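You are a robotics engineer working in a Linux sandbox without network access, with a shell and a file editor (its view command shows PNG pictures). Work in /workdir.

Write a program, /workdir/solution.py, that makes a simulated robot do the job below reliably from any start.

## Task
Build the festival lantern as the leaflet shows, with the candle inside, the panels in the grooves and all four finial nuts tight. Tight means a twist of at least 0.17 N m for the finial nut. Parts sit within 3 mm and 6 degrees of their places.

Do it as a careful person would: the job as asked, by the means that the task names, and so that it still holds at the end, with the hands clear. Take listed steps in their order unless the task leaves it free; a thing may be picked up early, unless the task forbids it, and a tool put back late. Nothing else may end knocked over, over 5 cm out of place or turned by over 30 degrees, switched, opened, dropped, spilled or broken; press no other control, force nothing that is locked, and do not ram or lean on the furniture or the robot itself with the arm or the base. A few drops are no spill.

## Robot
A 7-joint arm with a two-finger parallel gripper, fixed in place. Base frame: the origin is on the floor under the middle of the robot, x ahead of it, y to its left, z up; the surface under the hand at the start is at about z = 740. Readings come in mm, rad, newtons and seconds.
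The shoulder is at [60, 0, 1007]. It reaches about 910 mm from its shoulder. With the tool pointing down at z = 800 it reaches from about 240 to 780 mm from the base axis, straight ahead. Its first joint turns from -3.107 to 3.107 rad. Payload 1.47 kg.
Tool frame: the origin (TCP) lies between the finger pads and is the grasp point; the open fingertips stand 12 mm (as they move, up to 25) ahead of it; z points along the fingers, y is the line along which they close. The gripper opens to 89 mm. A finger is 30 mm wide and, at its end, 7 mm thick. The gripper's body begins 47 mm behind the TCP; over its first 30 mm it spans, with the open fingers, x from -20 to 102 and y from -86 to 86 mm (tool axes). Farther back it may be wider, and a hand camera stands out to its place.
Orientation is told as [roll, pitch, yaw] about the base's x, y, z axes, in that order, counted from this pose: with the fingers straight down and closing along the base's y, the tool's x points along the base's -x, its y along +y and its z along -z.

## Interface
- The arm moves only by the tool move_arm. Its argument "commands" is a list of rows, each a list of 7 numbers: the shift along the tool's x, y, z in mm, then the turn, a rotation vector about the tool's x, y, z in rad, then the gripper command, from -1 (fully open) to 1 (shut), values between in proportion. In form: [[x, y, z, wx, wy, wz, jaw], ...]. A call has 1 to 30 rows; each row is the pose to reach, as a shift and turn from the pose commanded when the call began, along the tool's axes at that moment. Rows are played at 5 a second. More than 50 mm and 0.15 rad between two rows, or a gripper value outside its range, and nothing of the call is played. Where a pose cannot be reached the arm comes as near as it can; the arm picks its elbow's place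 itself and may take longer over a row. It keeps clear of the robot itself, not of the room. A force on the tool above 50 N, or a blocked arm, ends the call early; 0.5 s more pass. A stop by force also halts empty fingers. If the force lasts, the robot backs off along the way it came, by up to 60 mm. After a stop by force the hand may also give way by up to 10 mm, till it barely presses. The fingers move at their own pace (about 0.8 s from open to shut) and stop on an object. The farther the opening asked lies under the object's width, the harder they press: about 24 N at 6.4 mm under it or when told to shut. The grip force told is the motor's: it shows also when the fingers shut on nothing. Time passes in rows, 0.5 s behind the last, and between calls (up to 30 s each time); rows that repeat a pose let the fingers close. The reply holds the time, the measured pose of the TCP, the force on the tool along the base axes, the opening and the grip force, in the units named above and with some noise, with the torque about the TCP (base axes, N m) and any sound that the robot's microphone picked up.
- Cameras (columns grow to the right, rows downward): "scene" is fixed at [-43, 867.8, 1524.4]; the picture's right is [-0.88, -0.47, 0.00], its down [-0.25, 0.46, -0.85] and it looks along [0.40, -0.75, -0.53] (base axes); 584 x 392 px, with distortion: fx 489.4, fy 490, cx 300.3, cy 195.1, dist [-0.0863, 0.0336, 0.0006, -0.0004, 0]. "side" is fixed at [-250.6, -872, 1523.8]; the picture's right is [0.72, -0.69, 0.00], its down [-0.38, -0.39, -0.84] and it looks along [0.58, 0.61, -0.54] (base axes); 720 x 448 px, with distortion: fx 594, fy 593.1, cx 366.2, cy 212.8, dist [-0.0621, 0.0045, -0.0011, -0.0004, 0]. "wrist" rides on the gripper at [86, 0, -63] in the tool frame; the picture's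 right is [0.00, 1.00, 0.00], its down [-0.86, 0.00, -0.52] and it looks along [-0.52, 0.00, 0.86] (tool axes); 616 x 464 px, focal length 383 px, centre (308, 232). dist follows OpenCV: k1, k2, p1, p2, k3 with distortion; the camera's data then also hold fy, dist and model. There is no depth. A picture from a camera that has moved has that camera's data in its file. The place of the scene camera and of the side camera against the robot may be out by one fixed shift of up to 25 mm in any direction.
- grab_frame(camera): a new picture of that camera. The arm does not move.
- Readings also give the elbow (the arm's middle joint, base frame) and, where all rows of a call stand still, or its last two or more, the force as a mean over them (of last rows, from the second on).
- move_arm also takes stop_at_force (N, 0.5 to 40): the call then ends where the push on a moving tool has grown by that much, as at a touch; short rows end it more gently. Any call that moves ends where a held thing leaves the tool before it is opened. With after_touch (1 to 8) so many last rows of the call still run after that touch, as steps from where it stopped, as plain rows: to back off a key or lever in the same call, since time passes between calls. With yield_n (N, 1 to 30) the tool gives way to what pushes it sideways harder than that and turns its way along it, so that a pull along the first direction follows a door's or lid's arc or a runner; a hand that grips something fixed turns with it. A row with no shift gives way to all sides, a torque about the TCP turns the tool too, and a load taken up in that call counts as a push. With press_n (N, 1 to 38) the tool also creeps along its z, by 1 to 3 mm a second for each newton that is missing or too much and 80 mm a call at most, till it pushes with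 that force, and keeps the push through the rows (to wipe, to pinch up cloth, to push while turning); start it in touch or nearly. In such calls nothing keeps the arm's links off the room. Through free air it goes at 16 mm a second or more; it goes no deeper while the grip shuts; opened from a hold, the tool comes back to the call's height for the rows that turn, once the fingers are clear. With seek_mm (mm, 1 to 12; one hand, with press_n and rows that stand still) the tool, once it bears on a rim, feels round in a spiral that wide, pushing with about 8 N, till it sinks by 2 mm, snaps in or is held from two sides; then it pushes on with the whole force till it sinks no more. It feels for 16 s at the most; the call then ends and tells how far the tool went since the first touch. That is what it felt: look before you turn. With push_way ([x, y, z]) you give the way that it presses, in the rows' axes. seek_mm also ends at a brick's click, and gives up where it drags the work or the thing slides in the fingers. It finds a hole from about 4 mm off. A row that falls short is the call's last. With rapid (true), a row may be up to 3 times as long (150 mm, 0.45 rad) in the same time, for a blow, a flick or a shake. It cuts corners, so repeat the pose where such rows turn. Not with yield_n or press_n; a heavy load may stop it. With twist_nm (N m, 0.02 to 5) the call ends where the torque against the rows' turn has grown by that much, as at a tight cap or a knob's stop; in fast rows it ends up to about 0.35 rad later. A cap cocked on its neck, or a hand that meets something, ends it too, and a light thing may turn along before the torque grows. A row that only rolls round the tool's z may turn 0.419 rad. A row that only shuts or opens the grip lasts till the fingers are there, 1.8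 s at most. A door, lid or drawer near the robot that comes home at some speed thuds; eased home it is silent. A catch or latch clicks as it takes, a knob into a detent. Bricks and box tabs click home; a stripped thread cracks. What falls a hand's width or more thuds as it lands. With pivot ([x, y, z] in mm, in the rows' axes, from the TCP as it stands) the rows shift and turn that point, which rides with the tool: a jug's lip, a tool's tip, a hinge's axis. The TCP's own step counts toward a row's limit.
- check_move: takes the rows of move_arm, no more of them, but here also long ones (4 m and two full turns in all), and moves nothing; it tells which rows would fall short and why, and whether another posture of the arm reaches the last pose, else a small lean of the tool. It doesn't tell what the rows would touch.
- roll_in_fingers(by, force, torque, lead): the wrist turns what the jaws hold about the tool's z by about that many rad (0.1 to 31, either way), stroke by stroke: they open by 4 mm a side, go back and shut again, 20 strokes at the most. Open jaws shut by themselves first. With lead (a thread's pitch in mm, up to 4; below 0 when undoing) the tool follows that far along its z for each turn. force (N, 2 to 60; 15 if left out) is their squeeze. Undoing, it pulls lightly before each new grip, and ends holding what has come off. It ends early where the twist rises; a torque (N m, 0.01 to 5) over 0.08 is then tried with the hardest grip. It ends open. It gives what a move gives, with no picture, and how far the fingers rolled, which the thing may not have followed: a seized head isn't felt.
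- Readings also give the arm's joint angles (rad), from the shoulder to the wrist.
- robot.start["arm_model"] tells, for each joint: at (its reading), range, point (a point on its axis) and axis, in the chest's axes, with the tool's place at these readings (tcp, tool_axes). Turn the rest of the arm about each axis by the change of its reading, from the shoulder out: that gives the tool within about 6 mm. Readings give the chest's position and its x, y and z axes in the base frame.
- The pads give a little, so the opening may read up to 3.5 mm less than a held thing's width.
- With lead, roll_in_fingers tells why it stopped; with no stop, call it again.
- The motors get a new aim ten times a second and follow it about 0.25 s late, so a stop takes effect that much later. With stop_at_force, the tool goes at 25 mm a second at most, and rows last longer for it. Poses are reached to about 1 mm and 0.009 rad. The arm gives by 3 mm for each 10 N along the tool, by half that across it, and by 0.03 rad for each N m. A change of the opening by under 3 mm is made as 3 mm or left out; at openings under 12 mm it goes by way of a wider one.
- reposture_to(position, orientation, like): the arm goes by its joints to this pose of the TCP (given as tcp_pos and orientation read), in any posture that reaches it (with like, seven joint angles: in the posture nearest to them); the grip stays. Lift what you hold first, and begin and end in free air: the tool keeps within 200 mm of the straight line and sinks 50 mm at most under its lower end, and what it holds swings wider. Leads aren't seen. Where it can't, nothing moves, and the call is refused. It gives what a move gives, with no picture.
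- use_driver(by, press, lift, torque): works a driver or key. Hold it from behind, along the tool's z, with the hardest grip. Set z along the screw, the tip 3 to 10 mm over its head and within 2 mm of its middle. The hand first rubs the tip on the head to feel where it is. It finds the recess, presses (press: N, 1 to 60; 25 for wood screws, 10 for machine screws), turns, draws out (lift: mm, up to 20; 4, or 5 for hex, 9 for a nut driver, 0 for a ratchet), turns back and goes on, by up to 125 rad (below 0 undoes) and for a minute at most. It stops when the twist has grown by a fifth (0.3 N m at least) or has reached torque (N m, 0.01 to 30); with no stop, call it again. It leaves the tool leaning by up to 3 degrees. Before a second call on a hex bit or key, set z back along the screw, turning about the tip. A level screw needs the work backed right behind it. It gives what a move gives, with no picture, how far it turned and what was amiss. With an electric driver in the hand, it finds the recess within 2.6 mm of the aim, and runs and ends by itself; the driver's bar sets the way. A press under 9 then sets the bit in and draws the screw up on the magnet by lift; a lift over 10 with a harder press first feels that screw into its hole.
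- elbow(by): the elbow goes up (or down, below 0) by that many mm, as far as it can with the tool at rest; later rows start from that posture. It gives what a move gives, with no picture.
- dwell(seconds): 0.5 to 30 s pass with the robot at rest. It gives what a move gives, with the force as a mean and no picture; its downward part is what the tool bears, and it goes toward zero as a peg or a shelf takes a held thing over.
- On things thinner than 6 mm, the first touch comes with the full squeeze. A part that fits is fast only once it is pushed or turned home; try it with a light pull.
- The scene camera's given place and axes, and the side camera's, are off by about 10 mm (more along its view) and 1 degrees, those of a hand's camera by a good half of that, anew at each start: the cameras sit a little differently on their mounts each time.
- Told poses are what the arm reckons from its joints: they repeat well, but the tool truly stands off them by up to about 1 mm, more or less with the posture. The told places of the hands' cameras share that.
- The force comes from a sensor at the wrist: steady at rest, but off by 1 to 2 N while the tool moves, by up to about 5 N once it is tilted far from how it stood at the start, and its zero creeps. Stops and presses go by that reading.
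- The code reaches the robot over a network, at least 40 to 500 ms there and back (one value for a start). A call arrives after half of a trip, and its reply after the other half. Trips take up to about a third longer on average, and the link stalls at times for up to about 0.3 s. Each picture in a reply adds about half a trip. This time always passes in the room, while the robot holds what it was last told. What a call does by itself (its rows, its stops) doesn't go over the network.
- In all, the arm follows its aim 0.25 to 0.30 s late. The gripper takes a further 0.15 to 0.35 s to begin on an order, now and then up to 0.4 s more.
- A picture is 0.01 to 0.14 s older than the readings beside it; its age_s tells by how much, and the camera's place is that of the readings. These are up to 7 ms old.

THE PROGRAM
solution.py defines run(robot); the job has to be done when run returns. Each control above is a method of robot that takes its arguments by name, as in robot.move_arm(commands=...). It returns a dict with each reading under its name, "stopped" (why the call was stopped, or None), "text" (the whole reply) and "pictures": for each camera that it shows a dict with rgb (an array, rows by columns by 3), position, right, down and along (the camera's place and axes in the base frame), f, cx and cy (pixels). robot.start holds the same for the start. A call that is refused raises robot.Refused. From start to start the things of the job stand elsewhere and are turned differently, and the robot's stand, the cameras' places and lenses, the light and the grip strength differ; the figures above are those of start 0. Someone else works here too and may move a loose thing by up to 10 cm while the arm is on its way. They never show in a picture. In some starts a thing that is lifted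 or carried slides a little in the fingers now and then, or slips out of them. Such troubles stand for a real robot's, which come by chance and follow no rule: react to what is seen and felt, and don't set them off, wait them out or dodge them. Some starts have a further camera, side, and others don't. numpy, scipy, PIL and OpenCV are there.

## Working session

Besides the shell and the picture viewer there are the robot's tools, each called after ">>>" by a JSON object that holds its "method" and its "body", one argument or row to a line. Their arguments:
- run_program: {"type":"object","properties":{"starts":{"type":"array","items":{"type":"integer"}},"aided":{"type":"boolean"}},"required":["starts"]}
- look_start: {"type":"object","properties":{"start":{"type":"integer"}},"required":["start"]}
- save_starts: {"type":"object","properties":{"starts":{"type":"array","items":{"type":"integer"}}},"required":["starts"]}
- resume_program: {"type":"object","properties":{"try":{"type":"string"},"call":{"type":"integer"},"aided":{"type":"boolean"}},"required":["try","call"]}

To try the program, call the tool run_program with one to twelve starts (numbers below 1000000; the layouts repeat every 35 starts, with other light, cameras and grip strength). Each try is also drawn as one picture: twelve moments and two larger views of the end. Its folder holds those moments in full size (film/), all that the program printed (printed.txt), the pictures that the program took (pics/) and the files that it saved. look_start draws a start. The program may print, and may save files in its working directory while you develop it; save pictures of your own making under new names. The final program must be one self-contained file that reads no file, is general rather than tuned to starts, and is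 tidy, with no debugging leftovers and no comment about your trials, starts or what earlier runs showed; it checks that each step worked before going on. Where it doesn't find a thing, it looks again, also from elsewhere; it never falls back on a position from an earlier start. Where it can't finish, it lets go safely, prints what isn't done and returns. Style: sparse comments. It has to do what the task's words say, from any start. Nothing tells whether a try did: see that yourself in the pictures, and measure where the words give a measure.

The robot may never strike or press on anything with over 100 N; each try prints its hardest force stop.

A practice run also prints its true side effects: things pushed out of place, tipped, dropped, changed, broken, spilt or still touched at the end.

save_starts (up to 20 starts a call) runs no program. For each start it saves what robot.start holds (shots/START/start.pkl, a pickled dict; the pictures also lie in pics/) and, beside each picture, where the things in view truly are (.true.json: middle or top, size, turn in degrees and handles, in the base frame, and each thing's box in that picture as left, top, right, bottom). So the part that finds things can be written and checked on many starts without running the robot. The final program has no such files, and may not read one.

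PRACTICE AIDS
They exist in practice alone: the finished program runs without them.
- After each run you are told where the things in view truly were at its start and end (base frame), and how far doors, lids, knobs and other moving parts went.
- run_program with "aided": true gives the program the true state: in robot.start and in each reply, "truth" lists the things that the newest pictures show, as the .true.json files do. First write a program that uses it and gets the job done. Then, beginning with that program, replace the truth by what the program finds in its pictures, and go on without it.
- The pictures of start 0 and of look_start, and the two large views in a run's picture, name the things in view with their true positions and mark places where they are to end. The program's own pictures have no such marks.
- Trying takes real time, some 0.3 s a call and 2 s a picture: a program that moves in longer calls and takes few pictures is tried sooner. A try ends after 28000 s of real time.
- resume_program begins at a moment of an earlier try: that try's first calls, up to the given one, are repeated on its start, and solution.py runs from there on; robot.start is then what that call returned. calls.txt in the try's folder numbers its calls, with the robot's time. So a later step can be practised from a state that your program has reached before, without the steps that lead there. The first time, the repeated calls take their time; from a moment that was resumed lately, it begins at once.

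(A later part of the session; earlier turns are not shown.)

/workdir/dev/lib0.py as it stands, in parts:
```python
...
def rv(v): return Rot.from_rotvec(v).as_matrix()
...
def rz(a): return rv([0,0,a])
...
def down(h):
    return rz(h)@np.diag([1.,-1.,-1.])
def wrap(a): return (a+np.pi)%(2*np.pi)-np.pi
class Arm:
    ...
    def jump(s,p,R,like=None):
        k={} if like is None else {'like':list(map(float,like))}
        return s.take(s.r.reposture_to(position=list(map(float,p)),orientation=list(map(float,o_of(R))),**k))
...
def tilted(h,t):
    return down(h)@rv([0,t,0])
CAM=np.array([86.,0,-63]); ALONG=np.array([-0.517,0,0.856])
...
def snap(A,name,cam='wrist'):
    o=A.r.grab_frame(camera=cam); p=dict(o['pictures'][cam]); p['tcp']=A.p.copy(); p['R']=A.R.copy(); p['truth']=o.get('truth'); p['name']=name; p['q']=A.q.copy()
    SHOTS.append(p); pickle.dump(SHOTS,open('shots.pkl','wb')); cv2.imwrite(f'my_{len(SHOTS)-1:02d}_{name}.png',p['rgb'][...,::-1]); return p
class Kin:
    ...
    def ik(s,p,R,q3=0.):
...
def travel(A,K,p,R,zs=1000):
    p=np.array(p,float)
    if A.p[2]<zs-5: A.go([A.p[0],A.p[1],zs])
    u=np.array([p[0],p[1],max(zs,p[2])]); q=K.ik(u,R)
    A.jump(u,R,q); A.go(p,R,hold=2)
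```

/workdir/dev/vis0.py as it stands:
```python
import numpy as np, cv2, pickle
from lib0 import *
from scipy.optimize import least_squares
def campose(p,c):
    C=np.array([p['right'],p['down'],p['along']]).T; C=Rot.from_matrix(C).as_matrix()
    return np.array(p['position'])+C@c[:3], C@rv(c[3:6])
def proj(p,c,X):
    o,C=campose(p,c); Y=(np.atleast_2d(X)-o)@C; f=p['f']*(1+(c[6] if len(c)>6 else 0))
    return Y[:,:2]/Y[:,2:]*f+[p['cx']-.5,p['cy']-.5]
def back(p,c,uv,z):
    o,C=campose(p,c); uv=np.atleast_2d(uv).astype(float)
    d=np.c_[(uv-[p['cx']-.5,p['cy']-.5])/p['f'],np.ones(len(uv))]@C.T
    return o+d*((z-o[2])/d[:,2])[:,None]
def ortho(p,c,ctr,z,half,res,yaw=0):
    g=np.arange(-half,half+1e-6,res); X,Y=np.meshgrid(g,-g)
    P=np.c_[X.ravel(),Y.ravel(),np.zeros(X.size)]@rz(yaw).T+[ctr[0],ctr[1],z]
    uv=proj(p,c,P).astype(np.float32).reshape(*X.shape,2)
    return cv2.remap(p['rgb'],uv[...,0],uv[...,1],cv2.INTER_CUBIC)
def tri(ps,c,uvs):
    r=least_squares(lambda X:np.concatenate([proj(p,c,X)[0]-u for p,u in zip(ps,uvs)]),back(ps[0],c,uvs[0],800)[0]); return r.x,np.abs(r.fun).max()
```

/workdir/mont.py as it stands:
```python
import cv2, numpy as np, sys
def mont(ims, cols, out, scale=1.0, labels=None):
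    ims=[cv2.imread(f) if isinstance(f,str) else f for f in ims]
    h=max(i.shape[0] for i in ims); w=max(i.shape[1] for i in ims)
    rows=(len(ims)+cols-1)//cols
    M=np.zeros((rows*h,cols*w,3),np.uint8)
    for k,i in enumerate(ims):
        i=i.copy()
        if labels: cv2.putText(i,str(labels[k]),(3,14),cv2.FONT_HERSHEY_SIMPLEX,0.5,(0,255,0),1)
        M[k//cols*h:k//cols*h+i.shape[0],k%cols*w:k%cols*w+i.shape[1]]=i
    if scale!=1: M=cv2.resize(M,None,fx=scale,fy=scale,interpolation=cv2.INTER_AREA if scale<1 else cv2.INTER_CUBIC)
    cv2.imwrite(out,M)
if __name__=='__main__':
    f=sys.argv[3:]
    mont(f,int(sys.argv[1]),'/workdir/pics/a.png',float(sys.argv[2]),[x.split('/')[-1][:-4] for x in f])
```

View /workdir/pics/a.png

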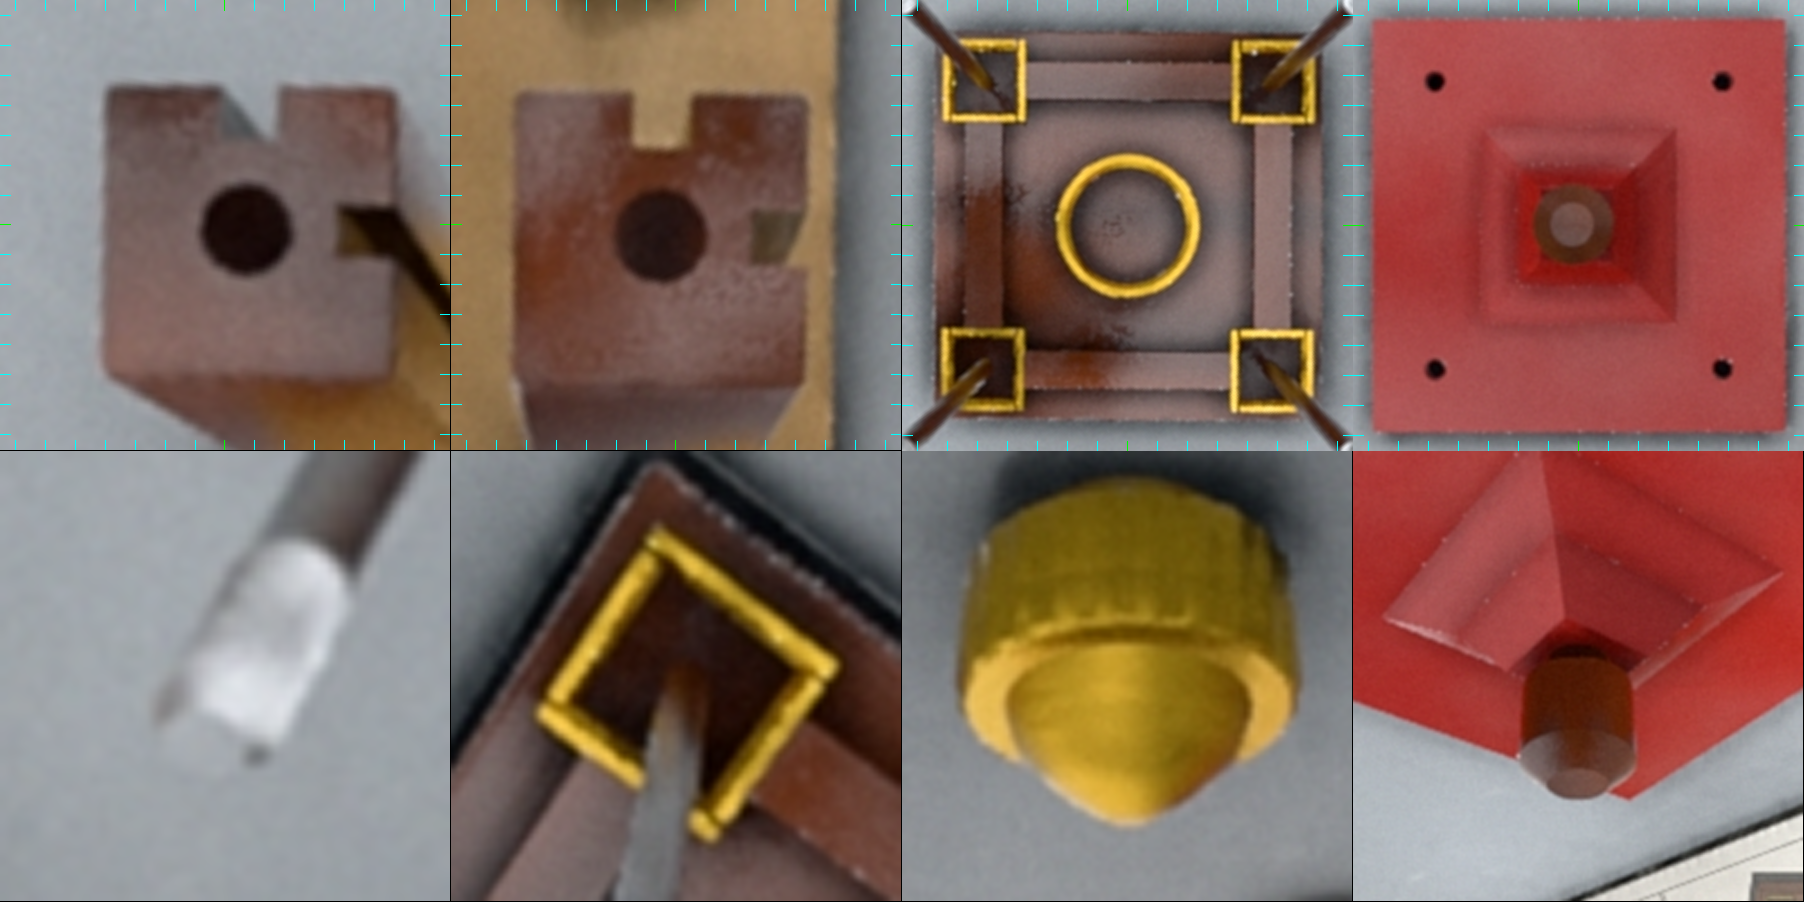

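```bash
cd /workdir; cat >> dev/lib0.py <<'E'
def azim(p): return np.arctan2(p[1],p[0]-60)
def leaned(R,az,a): return rv(np.array([np.sin(az),-np.cos(az),0])*a)@R
def good(K,q): return q is not None and q[3]>0.6 and np.all(q>K.lim[:,0]+0.1) and np.all(q<K.lim[:,1]-0.1)
def view_for(K,tg,d,h):
    for a in np.arange(0,1.2,0.1):
        R=leaned(down(h),azim(tg),a); p=np.array(tg)-R@(CAM+ALONG*d)
        if good(K,K.ik(p,R)) and good(K,K.ik(np.array([p[0],p[1],max(p[2],980)]),R)): return p,R
    return None,None
E
cat > solution.py <<'E'
import sys; sys.path.insert(0,'/workdir/dev')
from lib0 import *
def run(robot):
    A=Arm(robot); K=Kin(robot.start)
    T=robot.start['truth']
    for a in np.radians([-55,-30,-5,20,45,70,95]):
        R=tilted(a,0.54); p=np.array([60+560*np.cos(a),560*np.sin(a),1280])-R@CAM
        A.jump(p,R,K.ik(p,R)); snap(A,'survey')
    def look(name,tg,d,dh):
        p,R=view_for(K,tg,d,azim(tg)+dh)
        if p is None: return
        travel(A,K,p,R,980); snap(A,name)
    G=lambda n:[np.array(x['centre']) for x in T if x['name']==n]
    b=G('lantern base')[0]; b[2]=780
    for dh in (-2.6,-1.3,0,1.3,2.6): look('base',b,270,dh)
    r=G('lantern roof')[0]
    look('roof',r,220,0.0)
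    for k in (0,1):
        look('post',np.mean(G('grooved post'),0)+[0,0,50],170,-0.8+1.6*k)
    y=np.radians([x['yaw'] for x in T if x['name']=='lantern panel'][0]); c=np.mean(G('lantern panel'),0)+[0,0,40]
    look('panel',c,190,wrap(2*(y-azim(c)))/2)
    look('candle',G('electric candle')[0],250,0)
    for x in T:
        if x['name']=='finial nut' and (x['tilt']>5 or x['centre'][2]>760):
            for dh in (-1,1): look('nut',np.array(x['centre']),240,dh)
E
```

```text
(no output)
```

>>> {"method": "run_program", "body": {
  "starts": [1,2,3,4,6,8,13,19,23,25,33,34],
  "aided": true
}}

```text
start 1: the program ran to its end; ended at 79 s after 61 calls; force stops 0; side effects: none; picture: runs/007_start1/film.png
truly, at the start (base frame, mm): lantern base middle [611.0, 446.0, 810.0], turned -116.0 degrees; electric candle middle [509.0, 282.0, 774.0], turned 59.0 degrees; lantern roof middle [462.0, 635.0, 767.0], turned -32.0 degrees; grooved post middle [280.0, 569.0, 802.0], turned -39.0 degrees; grooved post middle [335.0, 525.0, 802.0], turned 51.0 degrees; grooved post middle [236.0, 515.0, 802.0], turned 141.0 degrees; grooved post middle [291.0, 471.0, 802.0], turned -129.0 degrees; lantern panel middle [669.0, 172.0, 799.0], turned -17.0 degrees; lantern panel middle [684.0, 220.0, 799.0], turned -17.0 degrees; lantern panel middle [698.0, 268.0, 799.0], turned -17.0 degrees; lantern panel middle [712.0, 316.0, 799.0], turned -17.0 degrees; finial nut middle [783.0, 30.0, 750.0], turned 114.0 degrees; finial nut middle [515.0, 132.0, 752.0], turned -101.0 degrees; finial nut middle [755.0, 13.0, 752.0], turned 3.0 degrees; finial nut middle [611.0, 69.0, 752.0], turned -72.0 degrees; post holder middle [286.0, 520.0, 755.0], turned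 -39.0 degrees
truly, at the end (base frame, mm): lantern base middle [611.0, 446.0, 810.0], turned -116.0 degrees; electric candle middle [509.0, 282.0, 774.0], turned 59.0 degrees; lantern roof middle [462.0, 635.0, 767.0], turned -32.0 degrees; grooved post middle [280.0, 569.0, 802.0], turned -39.0 degrees; grooved post middle [335.0, 525.0, 802.0], turned 51.0 degrees; grooved post middle [236.0, 515.0, 802.0], turned 141.0 degrees; grooved post middle [291.0, 471.0, 802.0], turned -129.0 degrees; lantern panel middle [669.0, 172.0, 799.0], turned -17.0 degrees; lantern panel middle [684.0, 220.0, 799.0], turned -17.0 degrees; lantern panel middle [698.0, 268.0, 799.0], turned -17.0 degrees; lantern panel middle [712.0, 316.0, 799.0], turned -17.0 degrees; finial nut middle [783.0, 30.0, 750.0], turned 114.0 degrees; finial nut middle [515.0, 132.0, 752.0], turned -101.0 degrees; finial nut middle [755.0, 13.0, 752.0], turned 3.0 degrees; finial nut middle [611.0, 69.0, 752.0], turned -72.0 degrees; finial holder middle [836.0, 154.0, 750.0], turned -31.0 degrees

start 2: the program ran to its end; ended at 78 s after 61 calls; force stops 0; side effects: none; picture: runs/007_start2/film.png
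truly, at the start (base frame, mm): lantern base middle [438.0, 445.0, 810.0], turned -80.0 degrees; electric candle middle [208.0, 477.0, 774.0], turned -89.0 degrees; lantern roof middle [452.0, 748.0, 767.0], turned 167.0 degrees; grooved post middle [189.0, 659.0, 802.0], turned -55.0 degrees; grooved post middle [228.0, 601.0, 802.0], turned 35.0 degrees; grooved post middle [131.0, 619.0, 802.0], turned 125.0 degrees; grooved post middle [171.0, 562.0, 802.0], turned -145.0 degrees; lantern panel middle [500.0, 268.0, 799.0], turned -58.0 degrees; lantern panel middle [542.0, 294.0, 799.0], turned -58.0 degrees; lantern panel middle [584.0, 321.0, 799.0], turned -58.0 degrees; lantern panel middle [627.0, 348.0, 799.0], turned -58.0 degrees; finial nut middle [569.0, 154.0, 752.0], turned 121.0 degrees; finial nut middle [623.0, 84.0, 750.0], turned 125.0 degrees; finial nut middle [803.0, 202.0, 752.0], turned 168.0 degrees; finial nut middle [672.0, 240.0, 752.0], turned -47.0 degrees; panel holder middle [564.0, 308.0, 753.0], turned -58.0 degrees
truly, at the end (base frame, mm): lantern base middle [438.0, 445.0, 810.0], turned -80.0 degrees; electric candle middle [208.0, 477.0, 774.0], turned -89.0 degrees; lantern roof middle [452.0, 748.0, 767.0], turned 167.0 degrees; grooved post middle [189.0, 659.0, 802.0], turned -55.0 degrees; grooved post middle [228.0, 601.0, 802.0], turned 35.0 degrees; grooved post middle [131.0, 619.0, 802.0], turned 125.0 degrees; grooved post middle [171.0, 562.0, 802.0], turned -145.0 degrees; lantern panel middle [500.0, 268.0, 799.0], turned -58.0 degrees; lantern panel middle [542.0, 294.0, 799.0], turned -58.0 degrees; lantern panel middle [584.0, 321.0, 799.0], turned -58.0 degrees; lantern panel middle [627.0, 348.0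, 799.0], turned -58.0 degrees; finial nut middle [569.0, 154.0, 752.0], turned 121.0 degrees; finial nut middle [623.0, 84.0, 750.0], turned 125.0 degrees; finial nut middle [803.0, 202.0, 752.0], turned 168.0 degrees; finial nut middle [672.0, 240.0, 752.0], turned -47.0 degrees; finial holder middle [700.0, 191.0, 750.0], turned -45.0 degrees

start 3: the program ran to its end; ended at 75 s after 53 calls; force stops 0; side effects: none; picture: runs/007_start3/film.png
truly, at the start (base frame, mm): lantern base middle [419.0, -97.0, 810.0], turned -10.0 degrees; electric candle middle [387.0, 305.0, 774.0], turned -108.0 degrees; lantern roof middle [546.0, 196.0, 767.0], turned 35.0 degrees; grooved post middle [377.0, 139.0, 802.0], turned -93.0 degrees; grooved post middle [374.0, 69.0, 802.0], turned -3.0 degrees; grooved post middle [307.0, 142.0, 802.0], turned 87.0 degrees; grooved post middle [304.0, 73.0, 802.0], turned 177.0 degrees; lantern panel middle [435.0, -299.0, 799.0], turned -85.0 degrees; lantern panel middle [484.0, -295.0, 799.0], turned -85.0 degrees; lantern panel middle [534.0, -290.0, 799.0], turned -85.0 degrees; lantern panel middle [584.0, -286.0, 799.0], turned -85.0 degrees; finial nut middle [519.0, -486.0, 752.0], turned -99.0 degrees; finial nut middle [576.0, -169.0, 752.0], turned -134.0 degrees; finial nut middle [346.0, -470.0, 752.0], turned -75.0 degrees; finial nut middle [310.0, -308.0, 752.0], turned 18.0 degrees; post holder middle [341.0, 106.0, 755.0], turned -93.0 degrees
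truly, at the end (base frame, mm): lantern base middle [419.0, -97.0, 810.0], turned -10.0 degrees; electric candle middle [387.0, 305.0, 774.0], turned -108.0 degrees; lantern roof middle [546.0, 196.0, 767.0], turned 35.0 degrees; grooved post middle [377.0, 139.0, 802.0], turned -93.0 degrees; grooved post middle [374.0, 69.0, 802.0], turned -3.0 degrees; grooved post middle [307.0, 142.0, 802.0], turned 87.0 degrees; grooved post middle [304.0, 73.0, 802.0], turned 177.0 degrees; lantern panel middle [435.0, -299.0, 799.0], turned -85.0 degrees; lantern panel middle [484.0, -295.0, 799.0], turned -85.0 degrees; lantern panel middle [534.0, -290.0, 799.0], turned -85.0 degrees; lantern panel middle [584.0, -286.0, 799.0], turned -85.0 degrees; finial nut middle [519.0, -486.0, 752.0], turned -99.0 degrees; finial nut middle [576.0, -169.0, 752.0], turned -134.0 degrees; finial nut middle [346.0, -470.0, 752.0], turned -75.0 degrees; finial nut middle [310.0, -308.0, 752.0], turned 18.0 degrees; post holder middle [341.0, 106.0, 755.0], turned -93.0 degrees

start 4: the program ran to its end; ended at 80 s after 61 calls; force stops 0; side effects: none; picture: runs/007_start4/film.png
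truly, at the start (base frame, mm): lantern base middle [404.0, 454.0, 810.0], turned -63.0 degrees; electric candle middle [314.0, 255.0, 774.0], turned -164.0 degrees; lantern roof middle [353.0, 684.0, 767.0], turned 151.0 degrees; grooved post middle [149.0, 518.0, 802.0], turned -55.0 degrees; grooved post middle [189.0, 460.0, 802.0], turned 35.0 degrees; grooved post middle [92.0, 477.0, 802.0], turned 125.0 degrees; grooved post middle [132.0, 420.0, 802.0], turned -145.0 degrees; lantern panel middle [482.0, 209.0, 799.0], turned -31.0 degrees; lantern panel middle [508.0, 251.0, 799.0], turned -31.0 degrees; lantern panel middle [534.0, 294.0, 799.0], turned -31.0 degrees; lantern panel middle [560.0, 337.0, 799.0], turned -31.0 degrees; finial nut middle [433.0, 121.0, 752.0], turned -162.0 degrees; finial nut middle [569.0, 84.0, 764.0], turned -96.0 degrees; finial nut middle [319.0, 162.0, 752.0], turned 132.0 degrees; finial nut middle [694.0, 232.0, 752.0], turned 170.0 degrees; panel holder middle [522.0, 274.0, 753.0], turned -31.0 degrees
truly, at the end (base frame, mm): lantern base middle [404.0, 454.0, 810.0], turned -63.0 degrees; electric candle middle [314.0, 255.0, 774.0], turned -164.0 degrees; lantern roof middle [353.0, 684.0, 767.0], turned 151.0 degrees; grooved post middle [149.0, 518.0, 802.0], turned -55.0 degrees; grooved post middle [189.0, 460.0, 802.0], turned 35.0 degrees; grooved post middle [92.0, 477.0, 802.0], turned 125.0 degrees; grooved post middle [132.0, 420.0, 802.0], turned -145.0 degrees; lantern panel middle [482.0, 209.0, 799.0], turned -31.0 degrees; lantern panel middle [508.0, 251.0, 799.0], turned -31.0 degrees; lantern panel middle [534.0, 294.0, 799.0], turned -31.0 degrees; lantern panel middle [560.0, 337.0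, 799.0], turned -31.0 degrees; finial nut middle [433.0, 121.0, 752.0], turned -162.0 degrees; finial nut middle [569.0, 84.0, 764.0], turned -96.0 degrees; finial nut middle [319.0, 162.0, 752.0], turned 132.0 degrees; finial nut middle [694.0, 232.0, 752.0], turned 170.0 degrees; finial holder middle [573.0, 57.0, 750.0], turned -56.0 degrees

start 6: the program ran to its end; ended at 87 s after 61 calls; force stops 0; side effects: none; picture: runs/007_start6/film.png
truly, at the start (base frame, mm): lantern base middle [381.0, 290.0, 810.0], turned 59.0 degrees; electric candle middle [299.0, 378.0, 774.0], turned -40.0 degrees; lantern roof middle [334.0, 569.0, 767.0], turned -113.0 degrees; grooved post middle [129.0, 572.0, 802.0], turned -59.0 degrees; grooved post middle [165.0, 512.0, 802.0], turned 31.0 degrees; grooved post middle [69.0, 536.0, 802.0], turned 121.0 degrees; grooved post middle [104.0, 476.0, 802.0], turned -149.0 degrees; lantern panel middle [428.0, 105.0, 799.0], turned -42.0 degrees; lantern panel middle [461.0, 142.0, 799.0], turned -42.0 degrees; lantern panel middle [495.0, 179.0, 799.0], turned -42.0 degrees; lantern panel middle [528.0, 216.0, 799.0], turned -42.0 degrees; finial nut middle [581.0, 60.0, 754.0], turned -96.0 degrees; finial nut middle [612.0, 387.0, 752.0], turned 49.0 degrees; finial nut middle [555.0, 424.0, 752.0], turned 137.0 degrees; finial nut middle [636.0, -1.0, 752.0], turned 89.0 degrees; post holder middle [117.0, 524.0, 755.0], turned -59.0 degrees
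truly, at the end (base frame, mm): lantern base middle [381.0, 290.0, 810.0], turned 59.0 degrees; electric candle middle [299.0, 378.0, 774.0], turned -40.0 degrees; lantern roof middle [334.0, 569.0, 767.0], turned -113.0 degrees; grooved post middle [129.0, 572.0, 802.0], turned -59.0 degrees; grooved post middle [165.0, 512.0, 802.0], turned 31.0 degrees; grooved post middle [69.0, 536.0, 802.0], turned 121.0 degrees; grooved post middle [104.0, 476.0, 802.0], turned -149.0 degrees; lantern panel middle [428.0, 105.0, 799.0], turned -42.0 degrees; lantern panel middle [461.0, 142.0, 799.0], turned -42.0 degrees; lantern panel middle [495.0, 179.0, 799.0], turned -42.0 degrees; lantern panel middle [528.0, 216.0, 799.0], turned -42.0 degrees; finial nut middle [581.0, 60.0, 754.0], turned -96.0 degrees; finial nut middle [612.0, 387.0, 752.0], turned 49.0 degrees; finial nut middle [555.0, 424.0, 752.0], turned 137.0 degrees; finial nut middle [636.0, -1.0, 752.0], turned 89.0 degrees; finial holder middle [648.0, 140.0, 750.0], turned -63.0 degrees

start 8: the program ran to its end; ended at 63 s after 53 calls; force stops 0; side effects: none; picture: runs/007_start8/film.png
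truly, at the start (base frame, mm): lantern base middle [375.0, -34.0, 810.0], turned -126.0 degrees; electric candle middle [375.0, -250.0, 774.0], turned 47.0 degrees; lantern roof middle [588.0, -56.0, 767.0], turned 145.0 degrees; grooved post middle [448.0, 245.0, 802.0], turned -88.0 degrees; grooved post middle [451.0, 175.0, 802.0], turned 2.0 degrees; grooved post middle [378.0, 242.0, 802.0], turned 92.0 degrees; grooved post middle [381.0, 172.0, 802.0], turned -178.0 degrees; lantern panel middle [448.0, -236.0, 799.0], turned -99.0 degrees; lantern panel middle [497.0, -244.0, 799.0], turned -99.0 degrees; lantern panel middle [547.0, -252.0, 799.0], turned -99.0 degrees; lantern panel middle [596.0, -260.0, 799.0], turned -99.0 degrees; finial nut middle [607.0, -495.0, 752.0], turned 73.0 degrees; finial nut middle [659.0, -402.0, 752.0], turned 103.0 degrees; finial nut middle [667.0, -256.0, 752.0], turned -116.0 degrees; finial nut middle [603.0, -401.0, 752.0], turned -134.0 degrees; panel holder middle [523.0, -248.0, 753.0], turned -99.0 degrees
truly, at the end (base frame, mm): lantern base middle [375.0, -34.0, 810.0], turned -126.0 degrees; electric candle middle [375.0, -250.0, 774.0], turned 47.0 degrees; lantern roof middle [588.0, -56.0, 767.0], turned 145.0 degrees; grooved post middle [448.0, 245.0, 802.0], turned -88.0 degrees; grooved post middle [451.0, 175.0, 802.0], turned 2.0 degrees; grooved post middle [378.0, 242.0, 802.0], turned 92.0 degrees; grooved post middle [381.0, 172.0, 802.0], turned -178.0 degrees; lantern panel middle [448.0, -236.0, 799.0], turned -99.0 degrees; lantern panel middle [497.0, -244.0, 799.0], turned -99.0 degrees; lantern panel middle [547.0, -252.0, 799.0], turned -99.0 degrees; lantern panel middle [596.0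, -260.0, 799.0], turned -99.0 degrees; finial nut middle [607.0, -495.0, 752.0], turned 73.0 degrees; finial nut middle [659.0, -402.0, 752.0], turned 103.0 degrees; finial nut middle [667.0, -256.0, 752.0], turned -116.0 degrees; finial nut middle [603.0, -401.0, 752.0], turned -134.0 degrees; panel holder middle [523.0, -248.0, 753.0], turned -99.0 degrees

start 13: the program ran to its end; ended at 79 s after 61 calls; force stops 0; side effects: none; picture: runs/007_start13/film.png
truly, at the start (base frame, mm): lantern base middle [437.0, 280.0, 810.0], turned 93.0 degrees; electric candle middle [606.0, 379.0, 774.0], turned -100.0 degrees; lantern roof middle [505.0, 629.0, 767.0], turned 37.0 degrees; grooved post middle [259.0, 486.0, 802.0], turned -29.0 degrees; grooved post middle [320.0, 452.0, 802.0], turned 61.0 degrees; grooved post middle [225.0, 425.0, 802.0], turned 151.0 degrees; grooved post middle [286.0, 391.0, 802.0], turned -119.0 degrees; lantern panel middle [628.0, 210.0, 799.0], turned -39.0 degrees; lantern panel middle [659.0, 249.0, 799.0], turned -39.0 degrees; lantern panel middle [691.0, 288.0, 799.0], turned -39.0 degrees; lantern panel middle [722.0, 327.0, 799.0], turned -39.0 degrees; finial nut middle [861.0, 50.0, 752.0], turned 67.0 degrees; finial nut middle [733.0, 84.0, 752.0], turned 33.0 degrees; finial nut middle [773.0, 123.0, 752.0], turned 61.0 degrees; finial nut middle [526.0, 126.0, 752.0], turned -63.0 degrees; finial holder middle [771.0, 50.0, 750.0], turned -45.0 degrees
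truly, at the end (base frame, mm): lantern base middle [437.0, 280.0, 810.0], turned 93.0 degrees; electric candle middle [606.0, 379.0, 774.0], turned -100.0 degrees; lantern roof middle [505.0, 629.0, 767.0], turned 37.0 degrees; grooved post middle [259.0, 486.0, 802.0], turned -29.0 degrees; grooved post middle [320.0, 452.0, 802.0], turned 61.0 degrees; grooved post middle [225.0, 425.0, 802.0], turned 151.0 degrees; grooved post middle [286.0, 391.0, 802.0], turned -119.0 degrees; lantern panel middle [628.0, 210.0, 799.0], turned -39.0 degrees; lantern panel middle [659.0, 249.0, 799.0], turned -39.0 degrees; lantern panel middle [691.0, 288.0, 799.0], turned -39.0 degrees; lantern panel middle [722.0, 327.0, 799.0], turned -39.0 degrees; finial nut middle [861.0, 50.0, 752.0], turned 67.0 degrees; finial nut middle [733.0, 84.0, 752.0], turned 33.0 degrees; finial nut middle [773.0, 123.0, 752.0], turned 61.0 degrees; finial nut middle [526.0, 126.0, 752.0], turned -63.0 degrees; finial holder middle [771.0, 50.0, 750.0], turned -45.0 degrees

start 19: the program ran to its end; ended at 88 s after 61 calls; force stops 0; side effects: none; picture: runs/007_start19/film.png
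truly, at the start (base frame, mm): lantern base middle [439.0, 392.0, 810.0], turned -133.0 degrees; electric candle middle [344.0, 509.0, 774.0], turned 31.0 degrees; lantern roof middle [490.0, 570.0, 767.0], turned -47.0 degrees; grooved post middle [196.0, 750.0, 802.0], turned -7.0 degrees; grooved post middle [265.0, 741.0, 802.0], turned 83.0 degrees; grooved post middle [187.0, 680.0, 802.0], turned 173.0 degrees; grooved post middle [257.0, 672.0, 802.0], turned -97.0 degrees; lantern panel middle [523.0, 278.0, 799.0], turned -47.0 degrees; lantern panel middle [560.0, 312.0, 799.0], turned -47.0 degrees; lantern panel middle [597.0, 346.0, 799.0], turned -47.0 degrees; lantern panel middle [633.0, 380.0, 799.0], turned -47.0 degrees; finial nut middle [411.0, 254.0, 752.0], turned 129.0 degrees; finial nut middle [547.0, 148.0, 752.0], turned 108.0 degrees; finial nut middle [658.0, 125.0, 752.0], turned -116.0 degrees; finial nut middle [661.0, 259.0, 764.0], turned -65.0 degrees; panel holder middle [579.0, 329.0, 753.0], turned -47.0 degrees
truly, at the end (base frame, mm): lantern base middle [439.0, 392.0, 810.0], turned -133.0 degrees; electric candle middle [344.0, 509.0, 774.0], turned 31.0 degrees; lantern roof middle [490.0, 570.0, 767.0], turned -47.0 degrees; grooved post middle [196.0, 750.0, 802.0], turned -7.0 degrees; grooved post middle [265.0, 741.0, 802.0], turned 83.0 degrees; grooved post middle [187.0, 680.0, 802.0], turned 173.0 degrees; grooved post middle [257.0, 672.0, 802.0], turned -97.0 degrees; lantern panel middle [523.0, 278.0, 799.0], turned -47.0 degrees; lantern panel middle [560.0, 312.0, 799.0], turned -47.0 degrees; lantern panel middle [597.0, 346.0, 799.0], turned -47.0 degrees; lantern panel middle [633.0, 380.0,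 799.0], turned -47.0 degrees; finial nut middle [411.0, 254.0, 752.0], turned 129.0 degrees; finial nut middle [547.0, 148.0, 752.0], turned 108.0 degrees; finial nut middle [658.0, 125.0, 752.0], turned -116.0 degrees; finial nut middle [661.0, 259.0, 764.0], turned -65.0 degrees; finial holder middle [684.0, 256.0, 750.0], turned -39.0 degrees

start 23: the program ran to its end; ended at 67 s after 53 calls; force stops 0; side effects: none; picture: runs/007_start23/film.png
truly, at the start (base frame, mm): lantern base middle [501.0, 443.0, 810.0], turned 157.0 degrees; electric candle middle [467.0, 298.0, 774.0], turned -139.0 degrees; lantern roof middle [365.0, 670.0, 767.0], turned -128.0 degrees; grooved post middle [292.0, 549.0, 802.0], turned -60.0 degrees; grooved post middle [327.0, 489.0, 802.0], turned 30.0 degrees; grooved post middle [231.0, 514.0, 802.0], turned 120.0 degrees; grooved post middle [267.0, 453.0, 802.0], turned -150.0 degrees; lantern panel middle [599.0, 213.0, 799.0], turned -45.0 degrees; lantern panel middle [634.0, 248.0, 799.0], turned -45.0 degrees; lantern panel middle [670.0, 284.0, 799.0], turned -45.0 degrees; lantern panel middle [705.0, 319.0, 799.0], turned -45.0 degrees; finial nut middle [713.0, -3.0, 752.0], turned -62.0 degrees; finial nut middle [725.0, 145.0, 752.0], turned -70.0 degrees; finial nut middle [572.0, 163.0, 752.0], turned 36.0 degrees; finial nut middle [885.0, 193.0, 752.0], turned 140.0 degrees; panel holder middle [653.0, 267.0, 753.0], turned -45.0 degrees
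truly, at the end (base frame, mm): lantern base middle [501.0, 443.0, 810.0], turned 157.0 degrees; electric candle middle [467.0, 298.0, 774.0], turned -139.0 degrees; lantern roof middle [365.0, 670.0, 767.0], turned -128.0 degrees; grooved post middle [292.0, 549.0, 802.0], turned -60.0 degrees; grooved post middle [327.0, 489.0, 802.0], turned 30.0 degrees; grooved post middle [231.0, 514.0, 802.0], turned 120.0 degrees; grooved post middle [267.0, 453.0, 802.0], turned -150.0 degrees; lantern panel middle [599.0, 213.0, 799.0], turned -45.0 degrees; lantern panel middle [634.0, 248.0, 799.0], turned -45.0 degrees; lantern panel middle [670.0, 284.0, 799.0], turned -45.0 degrees; lantern panel middle [705.0, 319.0, 799.0], turned -45.0 degrees; finial nut middle [713.0, -3.0, 752.0], turned -62.0 degrees; finial nut middle [725.0, 145.0, 752.0], turned -70.0 degrees; finial nut middle [572.0, 163.0, 752.0], turned 36.0 degrees; finial nut middle [885.0, 193.0, 752.0], turned 140.0 degrees; panel holder middle [653.0, 267.0, 753.0], turned -45.0 degrees

start 25: the program ran to its end; ended at 90 s after 53 calls; force stops 0; side effects: none; picture: runs/007_start25/film.png
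truly, at the start (base frame, mm): lantern base middle [380.0, 433.0, 810.0], turned 43.0 degrees; electric candle middle [284.0, 649.0, 774.0], turned 141.0 degrees; lantern roof middle [328.0, 781.0, 767.0], turned 131.0 degrees; grooved post middle [113.0, 678.0, 802.0], turned -34.0 degrees; grooved post middle [171.0, 638.0, 802.0], turned 56.0 degrees; grooved post middle [73.0, 620.0, 802.0], turned 146.0 degrees; grooved post middle [131.0, 580.0, 802.0], turned -124.0 degrees; lantern panel middle [537.0, 360.0, 799.0], turned -47.0 degrees; lantern panel middle [573.0, 394.0, 799.0], turned -47.0 degrees; lantern panel middle [610.0, 428.0, 799.0], turned -47.0 degrees; lantern panel middle [646.0, 463.0, 799.0], turned -47.0 degrees; finial nut middle [454.0, 249.0, 752.0], turned -171.0 degrees; finial nut middle [593.0, 218.0, 752.0], turned -19.0 degrees; finial nut middle [582.0, 105.0, 752.0], turned -1.0 degrees; finial nut middle [715.0, 402.0, 752.0], turned 88.0 degrees; finial holder middle [665.0, 226.0, 750.0], turned -45.0 degrees
truly, at the end (base frame, mm): lantern base middle [380.0, 433.0, 810.0], turned 43.0 degrees; electric candle middle [284.0, 649.0, 774.0], turned 141.0 degrees; lantern roof middle [328.0, 781.0, 767.0], turned 131.0 degrees; grooved post middle [113.0, 678.0, 802.0], turned -34.0 degrees; grooved post middle [171.0, 638.0, 802.0], turned 56.0 degrees; grooved post middle [73.0, 620.0, 802.0], turned 146.0 degrees; grooved post middle [131.0, 580.0, 802.0], turned -124.0 degrees; lantern panel middle [537.0, 360.0, 799.0], turned -47.0 degrees; lantern panel middle [573.0, 394.0, 799.0], turned -47.0 degrees; lantern panel middle [610.0, 428.0, 799.0], turned -47.0 degrees; lantern panel middle [646.0, 463.0, 799.0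], turned -47.0 degrees; finial nut middle [454.0, 249.0, 752.0], turned -171.0 degrees; finial nut middle [593.0, 218.0, 752.0], turned -19.0 degrees; finial nut middle [582.0, 105.0, 752.0], turned -1.0 degrees; finial nut middle [715.0, 402.0, 752.0], turned 88.0 degrees; post holder middle [122.0, 629.0, 755.0], turned -34.0 degrees

start 33: the program ran to its end; ended at 85 s after 61 calls; force stops 0; side effects: none; picture: runs/007_start33/film.png
truly, at the start (base frame, mm): lantern base middle [404.0, 315.0, 810.0], turned 161.0 degrees; electric candle middle [692.0, 385.0, 774.0], turned -99.0 degrees; lantern roof middle [410.0, 649.0, 767.0], turned -23.0 degrees; grooved post middle [247.0, 565.0, 802.0], turned -65.0 degrees; grooved post middle [277.0, 502.0, 802.0], turned 25.0 degrees; grooved post middle [184.0, 535.0, 802.0], turned 115.0 degrees; grooved post middle [213.0, 472.0, 802.0], turned -155.0 degrees; lantern panel middle [560.0, 206.0, 799.0], turned -36.0 degrees; lantern panel middle [590.0, 247.0, 799.0], turned -36.0 degrees; lantern panel middle [619.0, 287.0, 799.0], turned -36.0 degrees; lantern panel middle [648.0, 328.0, 799.0], turned -36.0 degrees; finial nut middle [635.0, 21.0, 752.0], turned 142.0 degrees; finial nut middle [706.0, 187.0, 750.0], turned 3.0 degrees; finial nut middle [829.0, 268.0, 752.0], turned 144.0 degrees; finial nut middle [872.0, 170.0, 752.0], turned 67.0 degrees; panel holder middle [605.0, 268.0, 753.0], turned -36.0 degrees
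truly, at the end (base frame, mm): lantern base middle [404.0, 315.0, 810.0], turned 161.0 degrees; electric candle middle [692.0, 385.0, 774.0], turned -99.0 degrees; lantern roof middle [410.0, 649.0, 767.0], turned -23.0 degrees; grooved post middle [247.0, 565.0, 802.0], turned -65.0 degrees; grooved post middle [277.0, 502.0, 802.0], turned 25.0 degrees; grooved post middle [184.0, 535.0, 802.0], turned 115.0 degrees; grooved post middle [213.0, 472.0, 802.0], turned -155.0 degrees; lantern panel middle [560.0, 206.0, 799.0], turned -36.0 degrees; lantern panel middle [590.0, 247.0, 799.0], turned -36.0 degrees; lantern panel middle [619.0, 287.0, 799.0], turned -36.0 degrees; lantern panel middle [648.0, 328.0, 799.0], turned -36.0 degrees; finial nut middle [635.0, 21.0, 752.0], turned 142.0 degrees; finial nut middle [706.0, 187.0, 750.0], turned 3.0 degrees; finial nut middle [829.0, 268.0, 752.0], turned 144.0 degrees; finial nut middle [872.0, 170.0, 752.0], turned 67.0 degrees; finial holder middle [725.0, 120.0, 750.0], turned -42.0 degrees

start 34: the program ran to its end; ended at 74 s after 61 calls; force stops 0; side effects: none; picture: runs/007_start34/film.png
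truly, at the start (base frame, mm): lantern base middle [504.0, 457.0, 810.0], turned -153.0 degrees; electric candle middle [460.0, 311.0, 774.0], turned -112.0 degrees; lantern roof middle [339.0, 601.0, 767.0], turned 147.0 degrees; grooved post middle [176.0, 531.0, 802.0], turned -32.0 degrees; grooved post middle [235.0, 495.0, 802.0], turned 58.0 degrees; grooved post middle [139.0, 472.0, 802.0], turned 148.0 degrees; grooved post middle [198.0, 435.0, 802.0], turned -122.0 degrees; lantern panel middle [502.0, 222.0, 799.0], turned -51.0 degrees; lantern panel middle [541.0, 253.0, 799.0], turned -51.0 degrees; lantern panel middle [580.0, 284.0, 799.0], turned -51.0 degrees; lantern panel middle [619.0, 315.0, 799.0], turned -51.0 degrees; finial nut middle [456.0, 104.0, 752.0], turned 152.0 degrees; finial nut middle [634.0, 33.0, 752.0], turned -152.0 degrees; finial nut middle [668.0, 241.0, 754.0], turned 14.0 degrees; finial nut middle [776.0, 236.0, 752.0], turned 133.0 degrees; post holder middle [187.0, 483.0, 755.0], turned -32.0 degrees
truly, at the end (base frame, mm): lantern base middle [504.0, 457.0, 810.0], turned -153.0 degrees; electric candle middle [460.0, 311.0, 774.0], turned -112.0 degrees; lantern roof middle [339.0, 601.0, 767.0], turned 147.0 degrees; grooved post middle [176.0, 531.0, 802.0], turned -32.0 degrees; grooved post middle [235.0, 495.0, 802.0], turned 58.0 degrees; grooved post middle [139.0, 472.0, 802.0], turned 148.0 degrees; grooved post middle [198.0, 435.0, 802.0], turned -122.0 degrees; lantern panel middle [502.0, 222.0, 799.0], turned -51.0 degrees; lantern panel middle [541.0, 253.0, 799.0], turned -51.0 degrees; lantern panel middle [580.0, 284.0, 799.0], turned -51.0 degrees; lantern panel middle [619.0, 315.0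, 799.0], turned -51.0 degrees; finial nut middle [456.0, 104.0, 752.0], turned 152.0 degrees; finial nut middle [634.0, 33.0, 752.0], turned -152.0 degrees; finial nut middle [668.0, 241.0, 754.0], turned 14.0 degrees; finial nut middle [776.0, 236.0, 752.0], turned 133.0 degrees; panel holder middle [561.0, 269.0, 753.0], turned -51.0 degrees
```

```bash
cd /workdir
cd runs/007_start19; python3 ../../mont.py 3 0.75 my_0[2-6]* my_17*; cd ../..; cp pics/a.png pics/b.png; python3 - <<'E'
import sys; sys.path.insert(0,'dev')
from vis0 import *
from mont import mont
L=[];lab=[]
for s in (1,2,33,6,34,13,4,19):
    for p in pickle.load(open(f'runs/007_start{s}/shots.pkl','rb')):
        if p['name']=='nut':
            L.append(cv2.resize(p['rgb'][232-40:232+40,308-40:308+40,::-1],None,fx=2.5,fy=2.5,interpolation=cv2.INTER_CUBIC)); lab.append(s)
mont(L,8,'pics/a.png',1,lab)
E
```

```text
(no output)
```

View /workdir/pics/b.png

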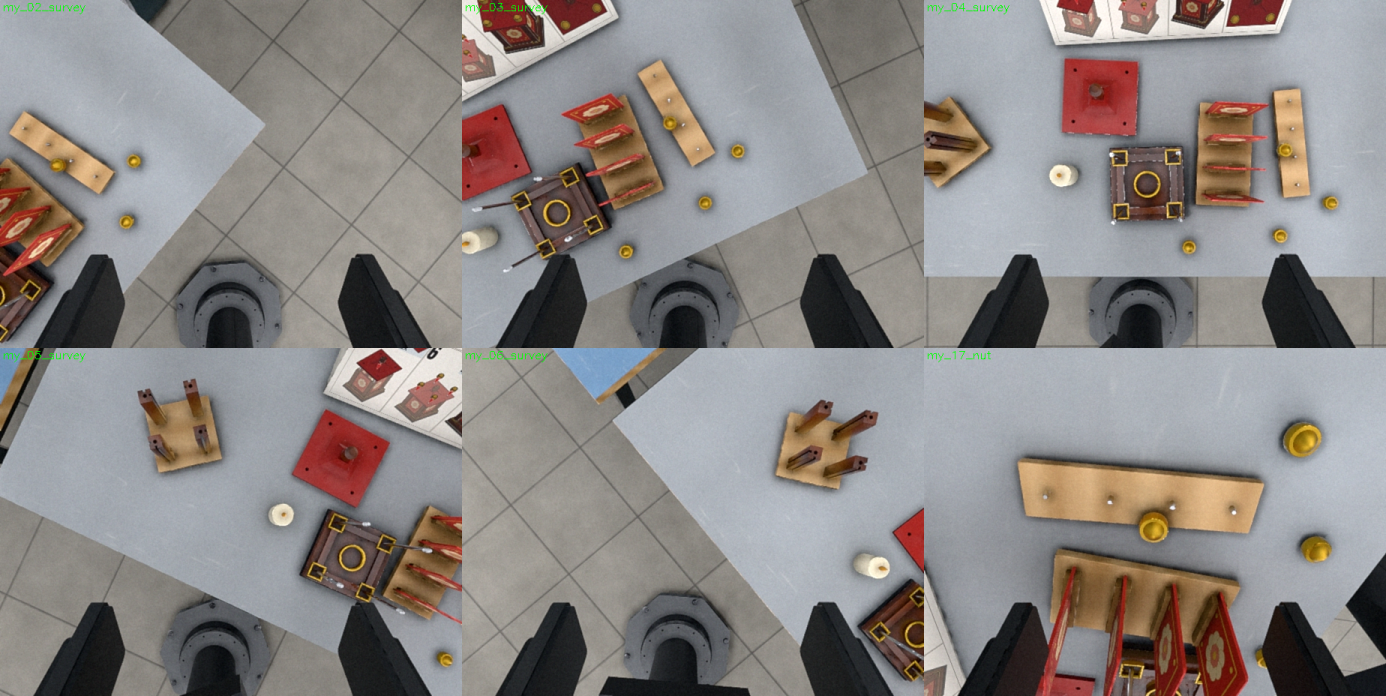

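View /workdir/pics/a.png

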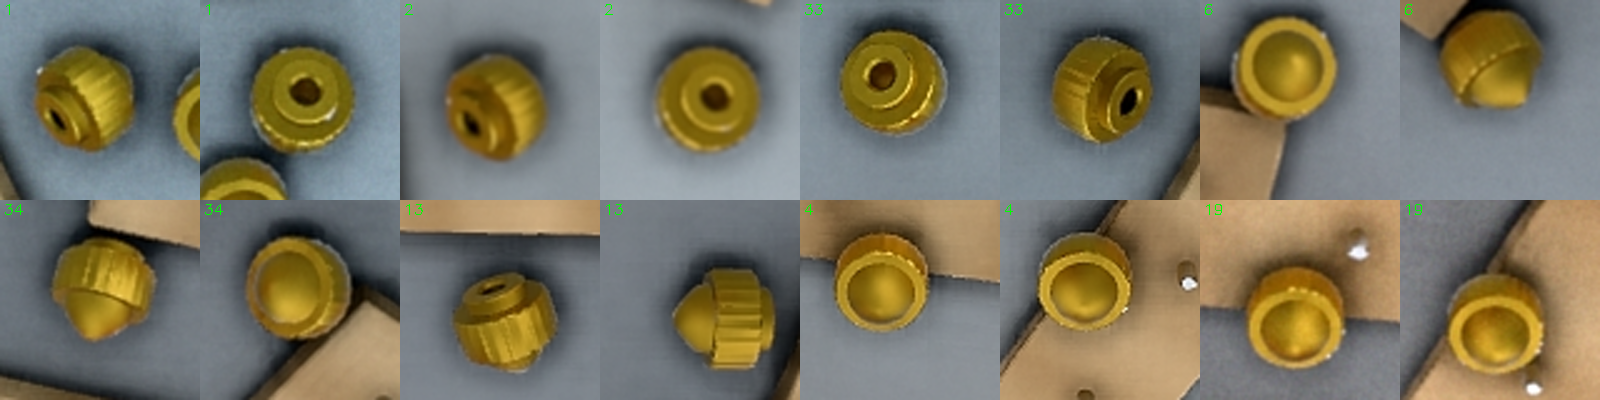

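```bash
cd /workdir; cat > t.py <<'E'
import sys; sys.path.insert(0,'dev')
from vis0 import *
import json
np.set_printoptions(precision=2,suppress=True,linewidth=170)
c=np.zeros(6)
for s in (1,2,3,4,6,8,13,19,23,25,33,34):
    S=pickle.load(open(f'runs/007_start{s}/shots.pkl','rb')); T=json.load(open(f'shots/{s}/pics/000_scene.true.json'))['things']
    G=lambda n:[x for x in T if x['name']==n]
    def col(X):
        out=[]
        for p in S[:7]:
            u=proj(p,c,X)[0]
            if 30<u[0]<586 and 10<u[1]<310:
                x,y=u.astype(int); out.append(np.median(p['rgb'][y-2:y+3,x-2:x+3].reshape(-1,3),0))
        return np.median(out,0).astype(int) if out else np.zeros(3,int)
    tb=[]
    for p in S[7:]:
        im=p['rgb'][:310].reshape(-1,3).astype(float); m=im[(im.max(1)-im.min(1)<0.25*im.max(1))&(im.max(1)>90)]; tb.append(np.median(m,0))
    r=G('lantern roof')[0]; a=np.radians(r['yaw'])
    im=S[7]['rgb'].astype(float); noise=np.median(np.abs(im-cv2.blur(im,(3,3))))
    print(s,'table',np.median(tb,0),np.ptp(tb,axis=0),'nut',col(G('finial nut')[1]['centre']),'roof',col(np.array(r['centre'])+rz(a)@[50,0,-20]),'cand',col(np.array(G('electric candle')[0]['centre'])+[11,0,15]),'wood',col(np.mean([x['centre'] for x in G('grooved post')],0)-[0,0,50]),round(noise,2))
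E
python3 t.py
```

```text
1 table [129.  148.  160.5] [24. 28. 32.] nut [172 152  43] roof [143  47  49] cand [220 233 212] wood [161 144 106] 1.33
2 table [153.5 161.5 167. ] [28. 29. 31.] nut [149 113  24] roof [165  47  44] cand [254 252 225] wood [188 154 108] 0.44
3 table [127. 137. 148.] [26. 29. 31.] nut [125 103  17] roof [139  56  60] cand [0 0 0] wood [0 0 0] 1.44
4 table [135.5 141.5 146.5] [27. 28. 31.] nut [153 116  19] roof [146  48  47] cand [0 0 0] wood [169 137  95] 0.67
6 table [135.5 144.  152. ] [18. 19. 19.] nut [86 87 76] roof [143  61  63] cand [0 0 0] wood [159 131  93] 0.78
8 table [139.5 145.5 151. ] [34. 36. 37.] nut [132  98  11] roof [154  64  65] cand [0 0 0] wood [0 0 0] 0.67
13 table [130.5 137.  144. ] [30. 31. 33.] nut [120  94  17] roof [140  34  32] cand [220 216 193] wood [140 112  73] 0.56
19 table [159.5 164.5 170. ] [36. 39. 42.] nut [167 129  22] roof [154  47  46] cand [229 219 195] wood [151 110  75] 1.67
23 table [142.5 154.  163. ] [24. 27. 30.] nut [116 123 106] roof [139  58  62] cand [182 188 181] wood [152 126  88] 1.22
25 table [144. 151. 159.] [32. 36. 38.] nut [167 133  34] roof [154  39  39] cand [212 204 176] wood [180 151 110] 0.44
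33 table [139.5 153.5 162. ] [26. 29. 32.] nut [140 115  25] roof [146  49  49] cand [189 186 163] wood [165 142 102] 0.89
34 table [133.  142.5 150.5] [28. 30. 32.] nut [188 157  45] roof [156  58  60] cand [211 210 188] wood [164 139 101] 0.78
```

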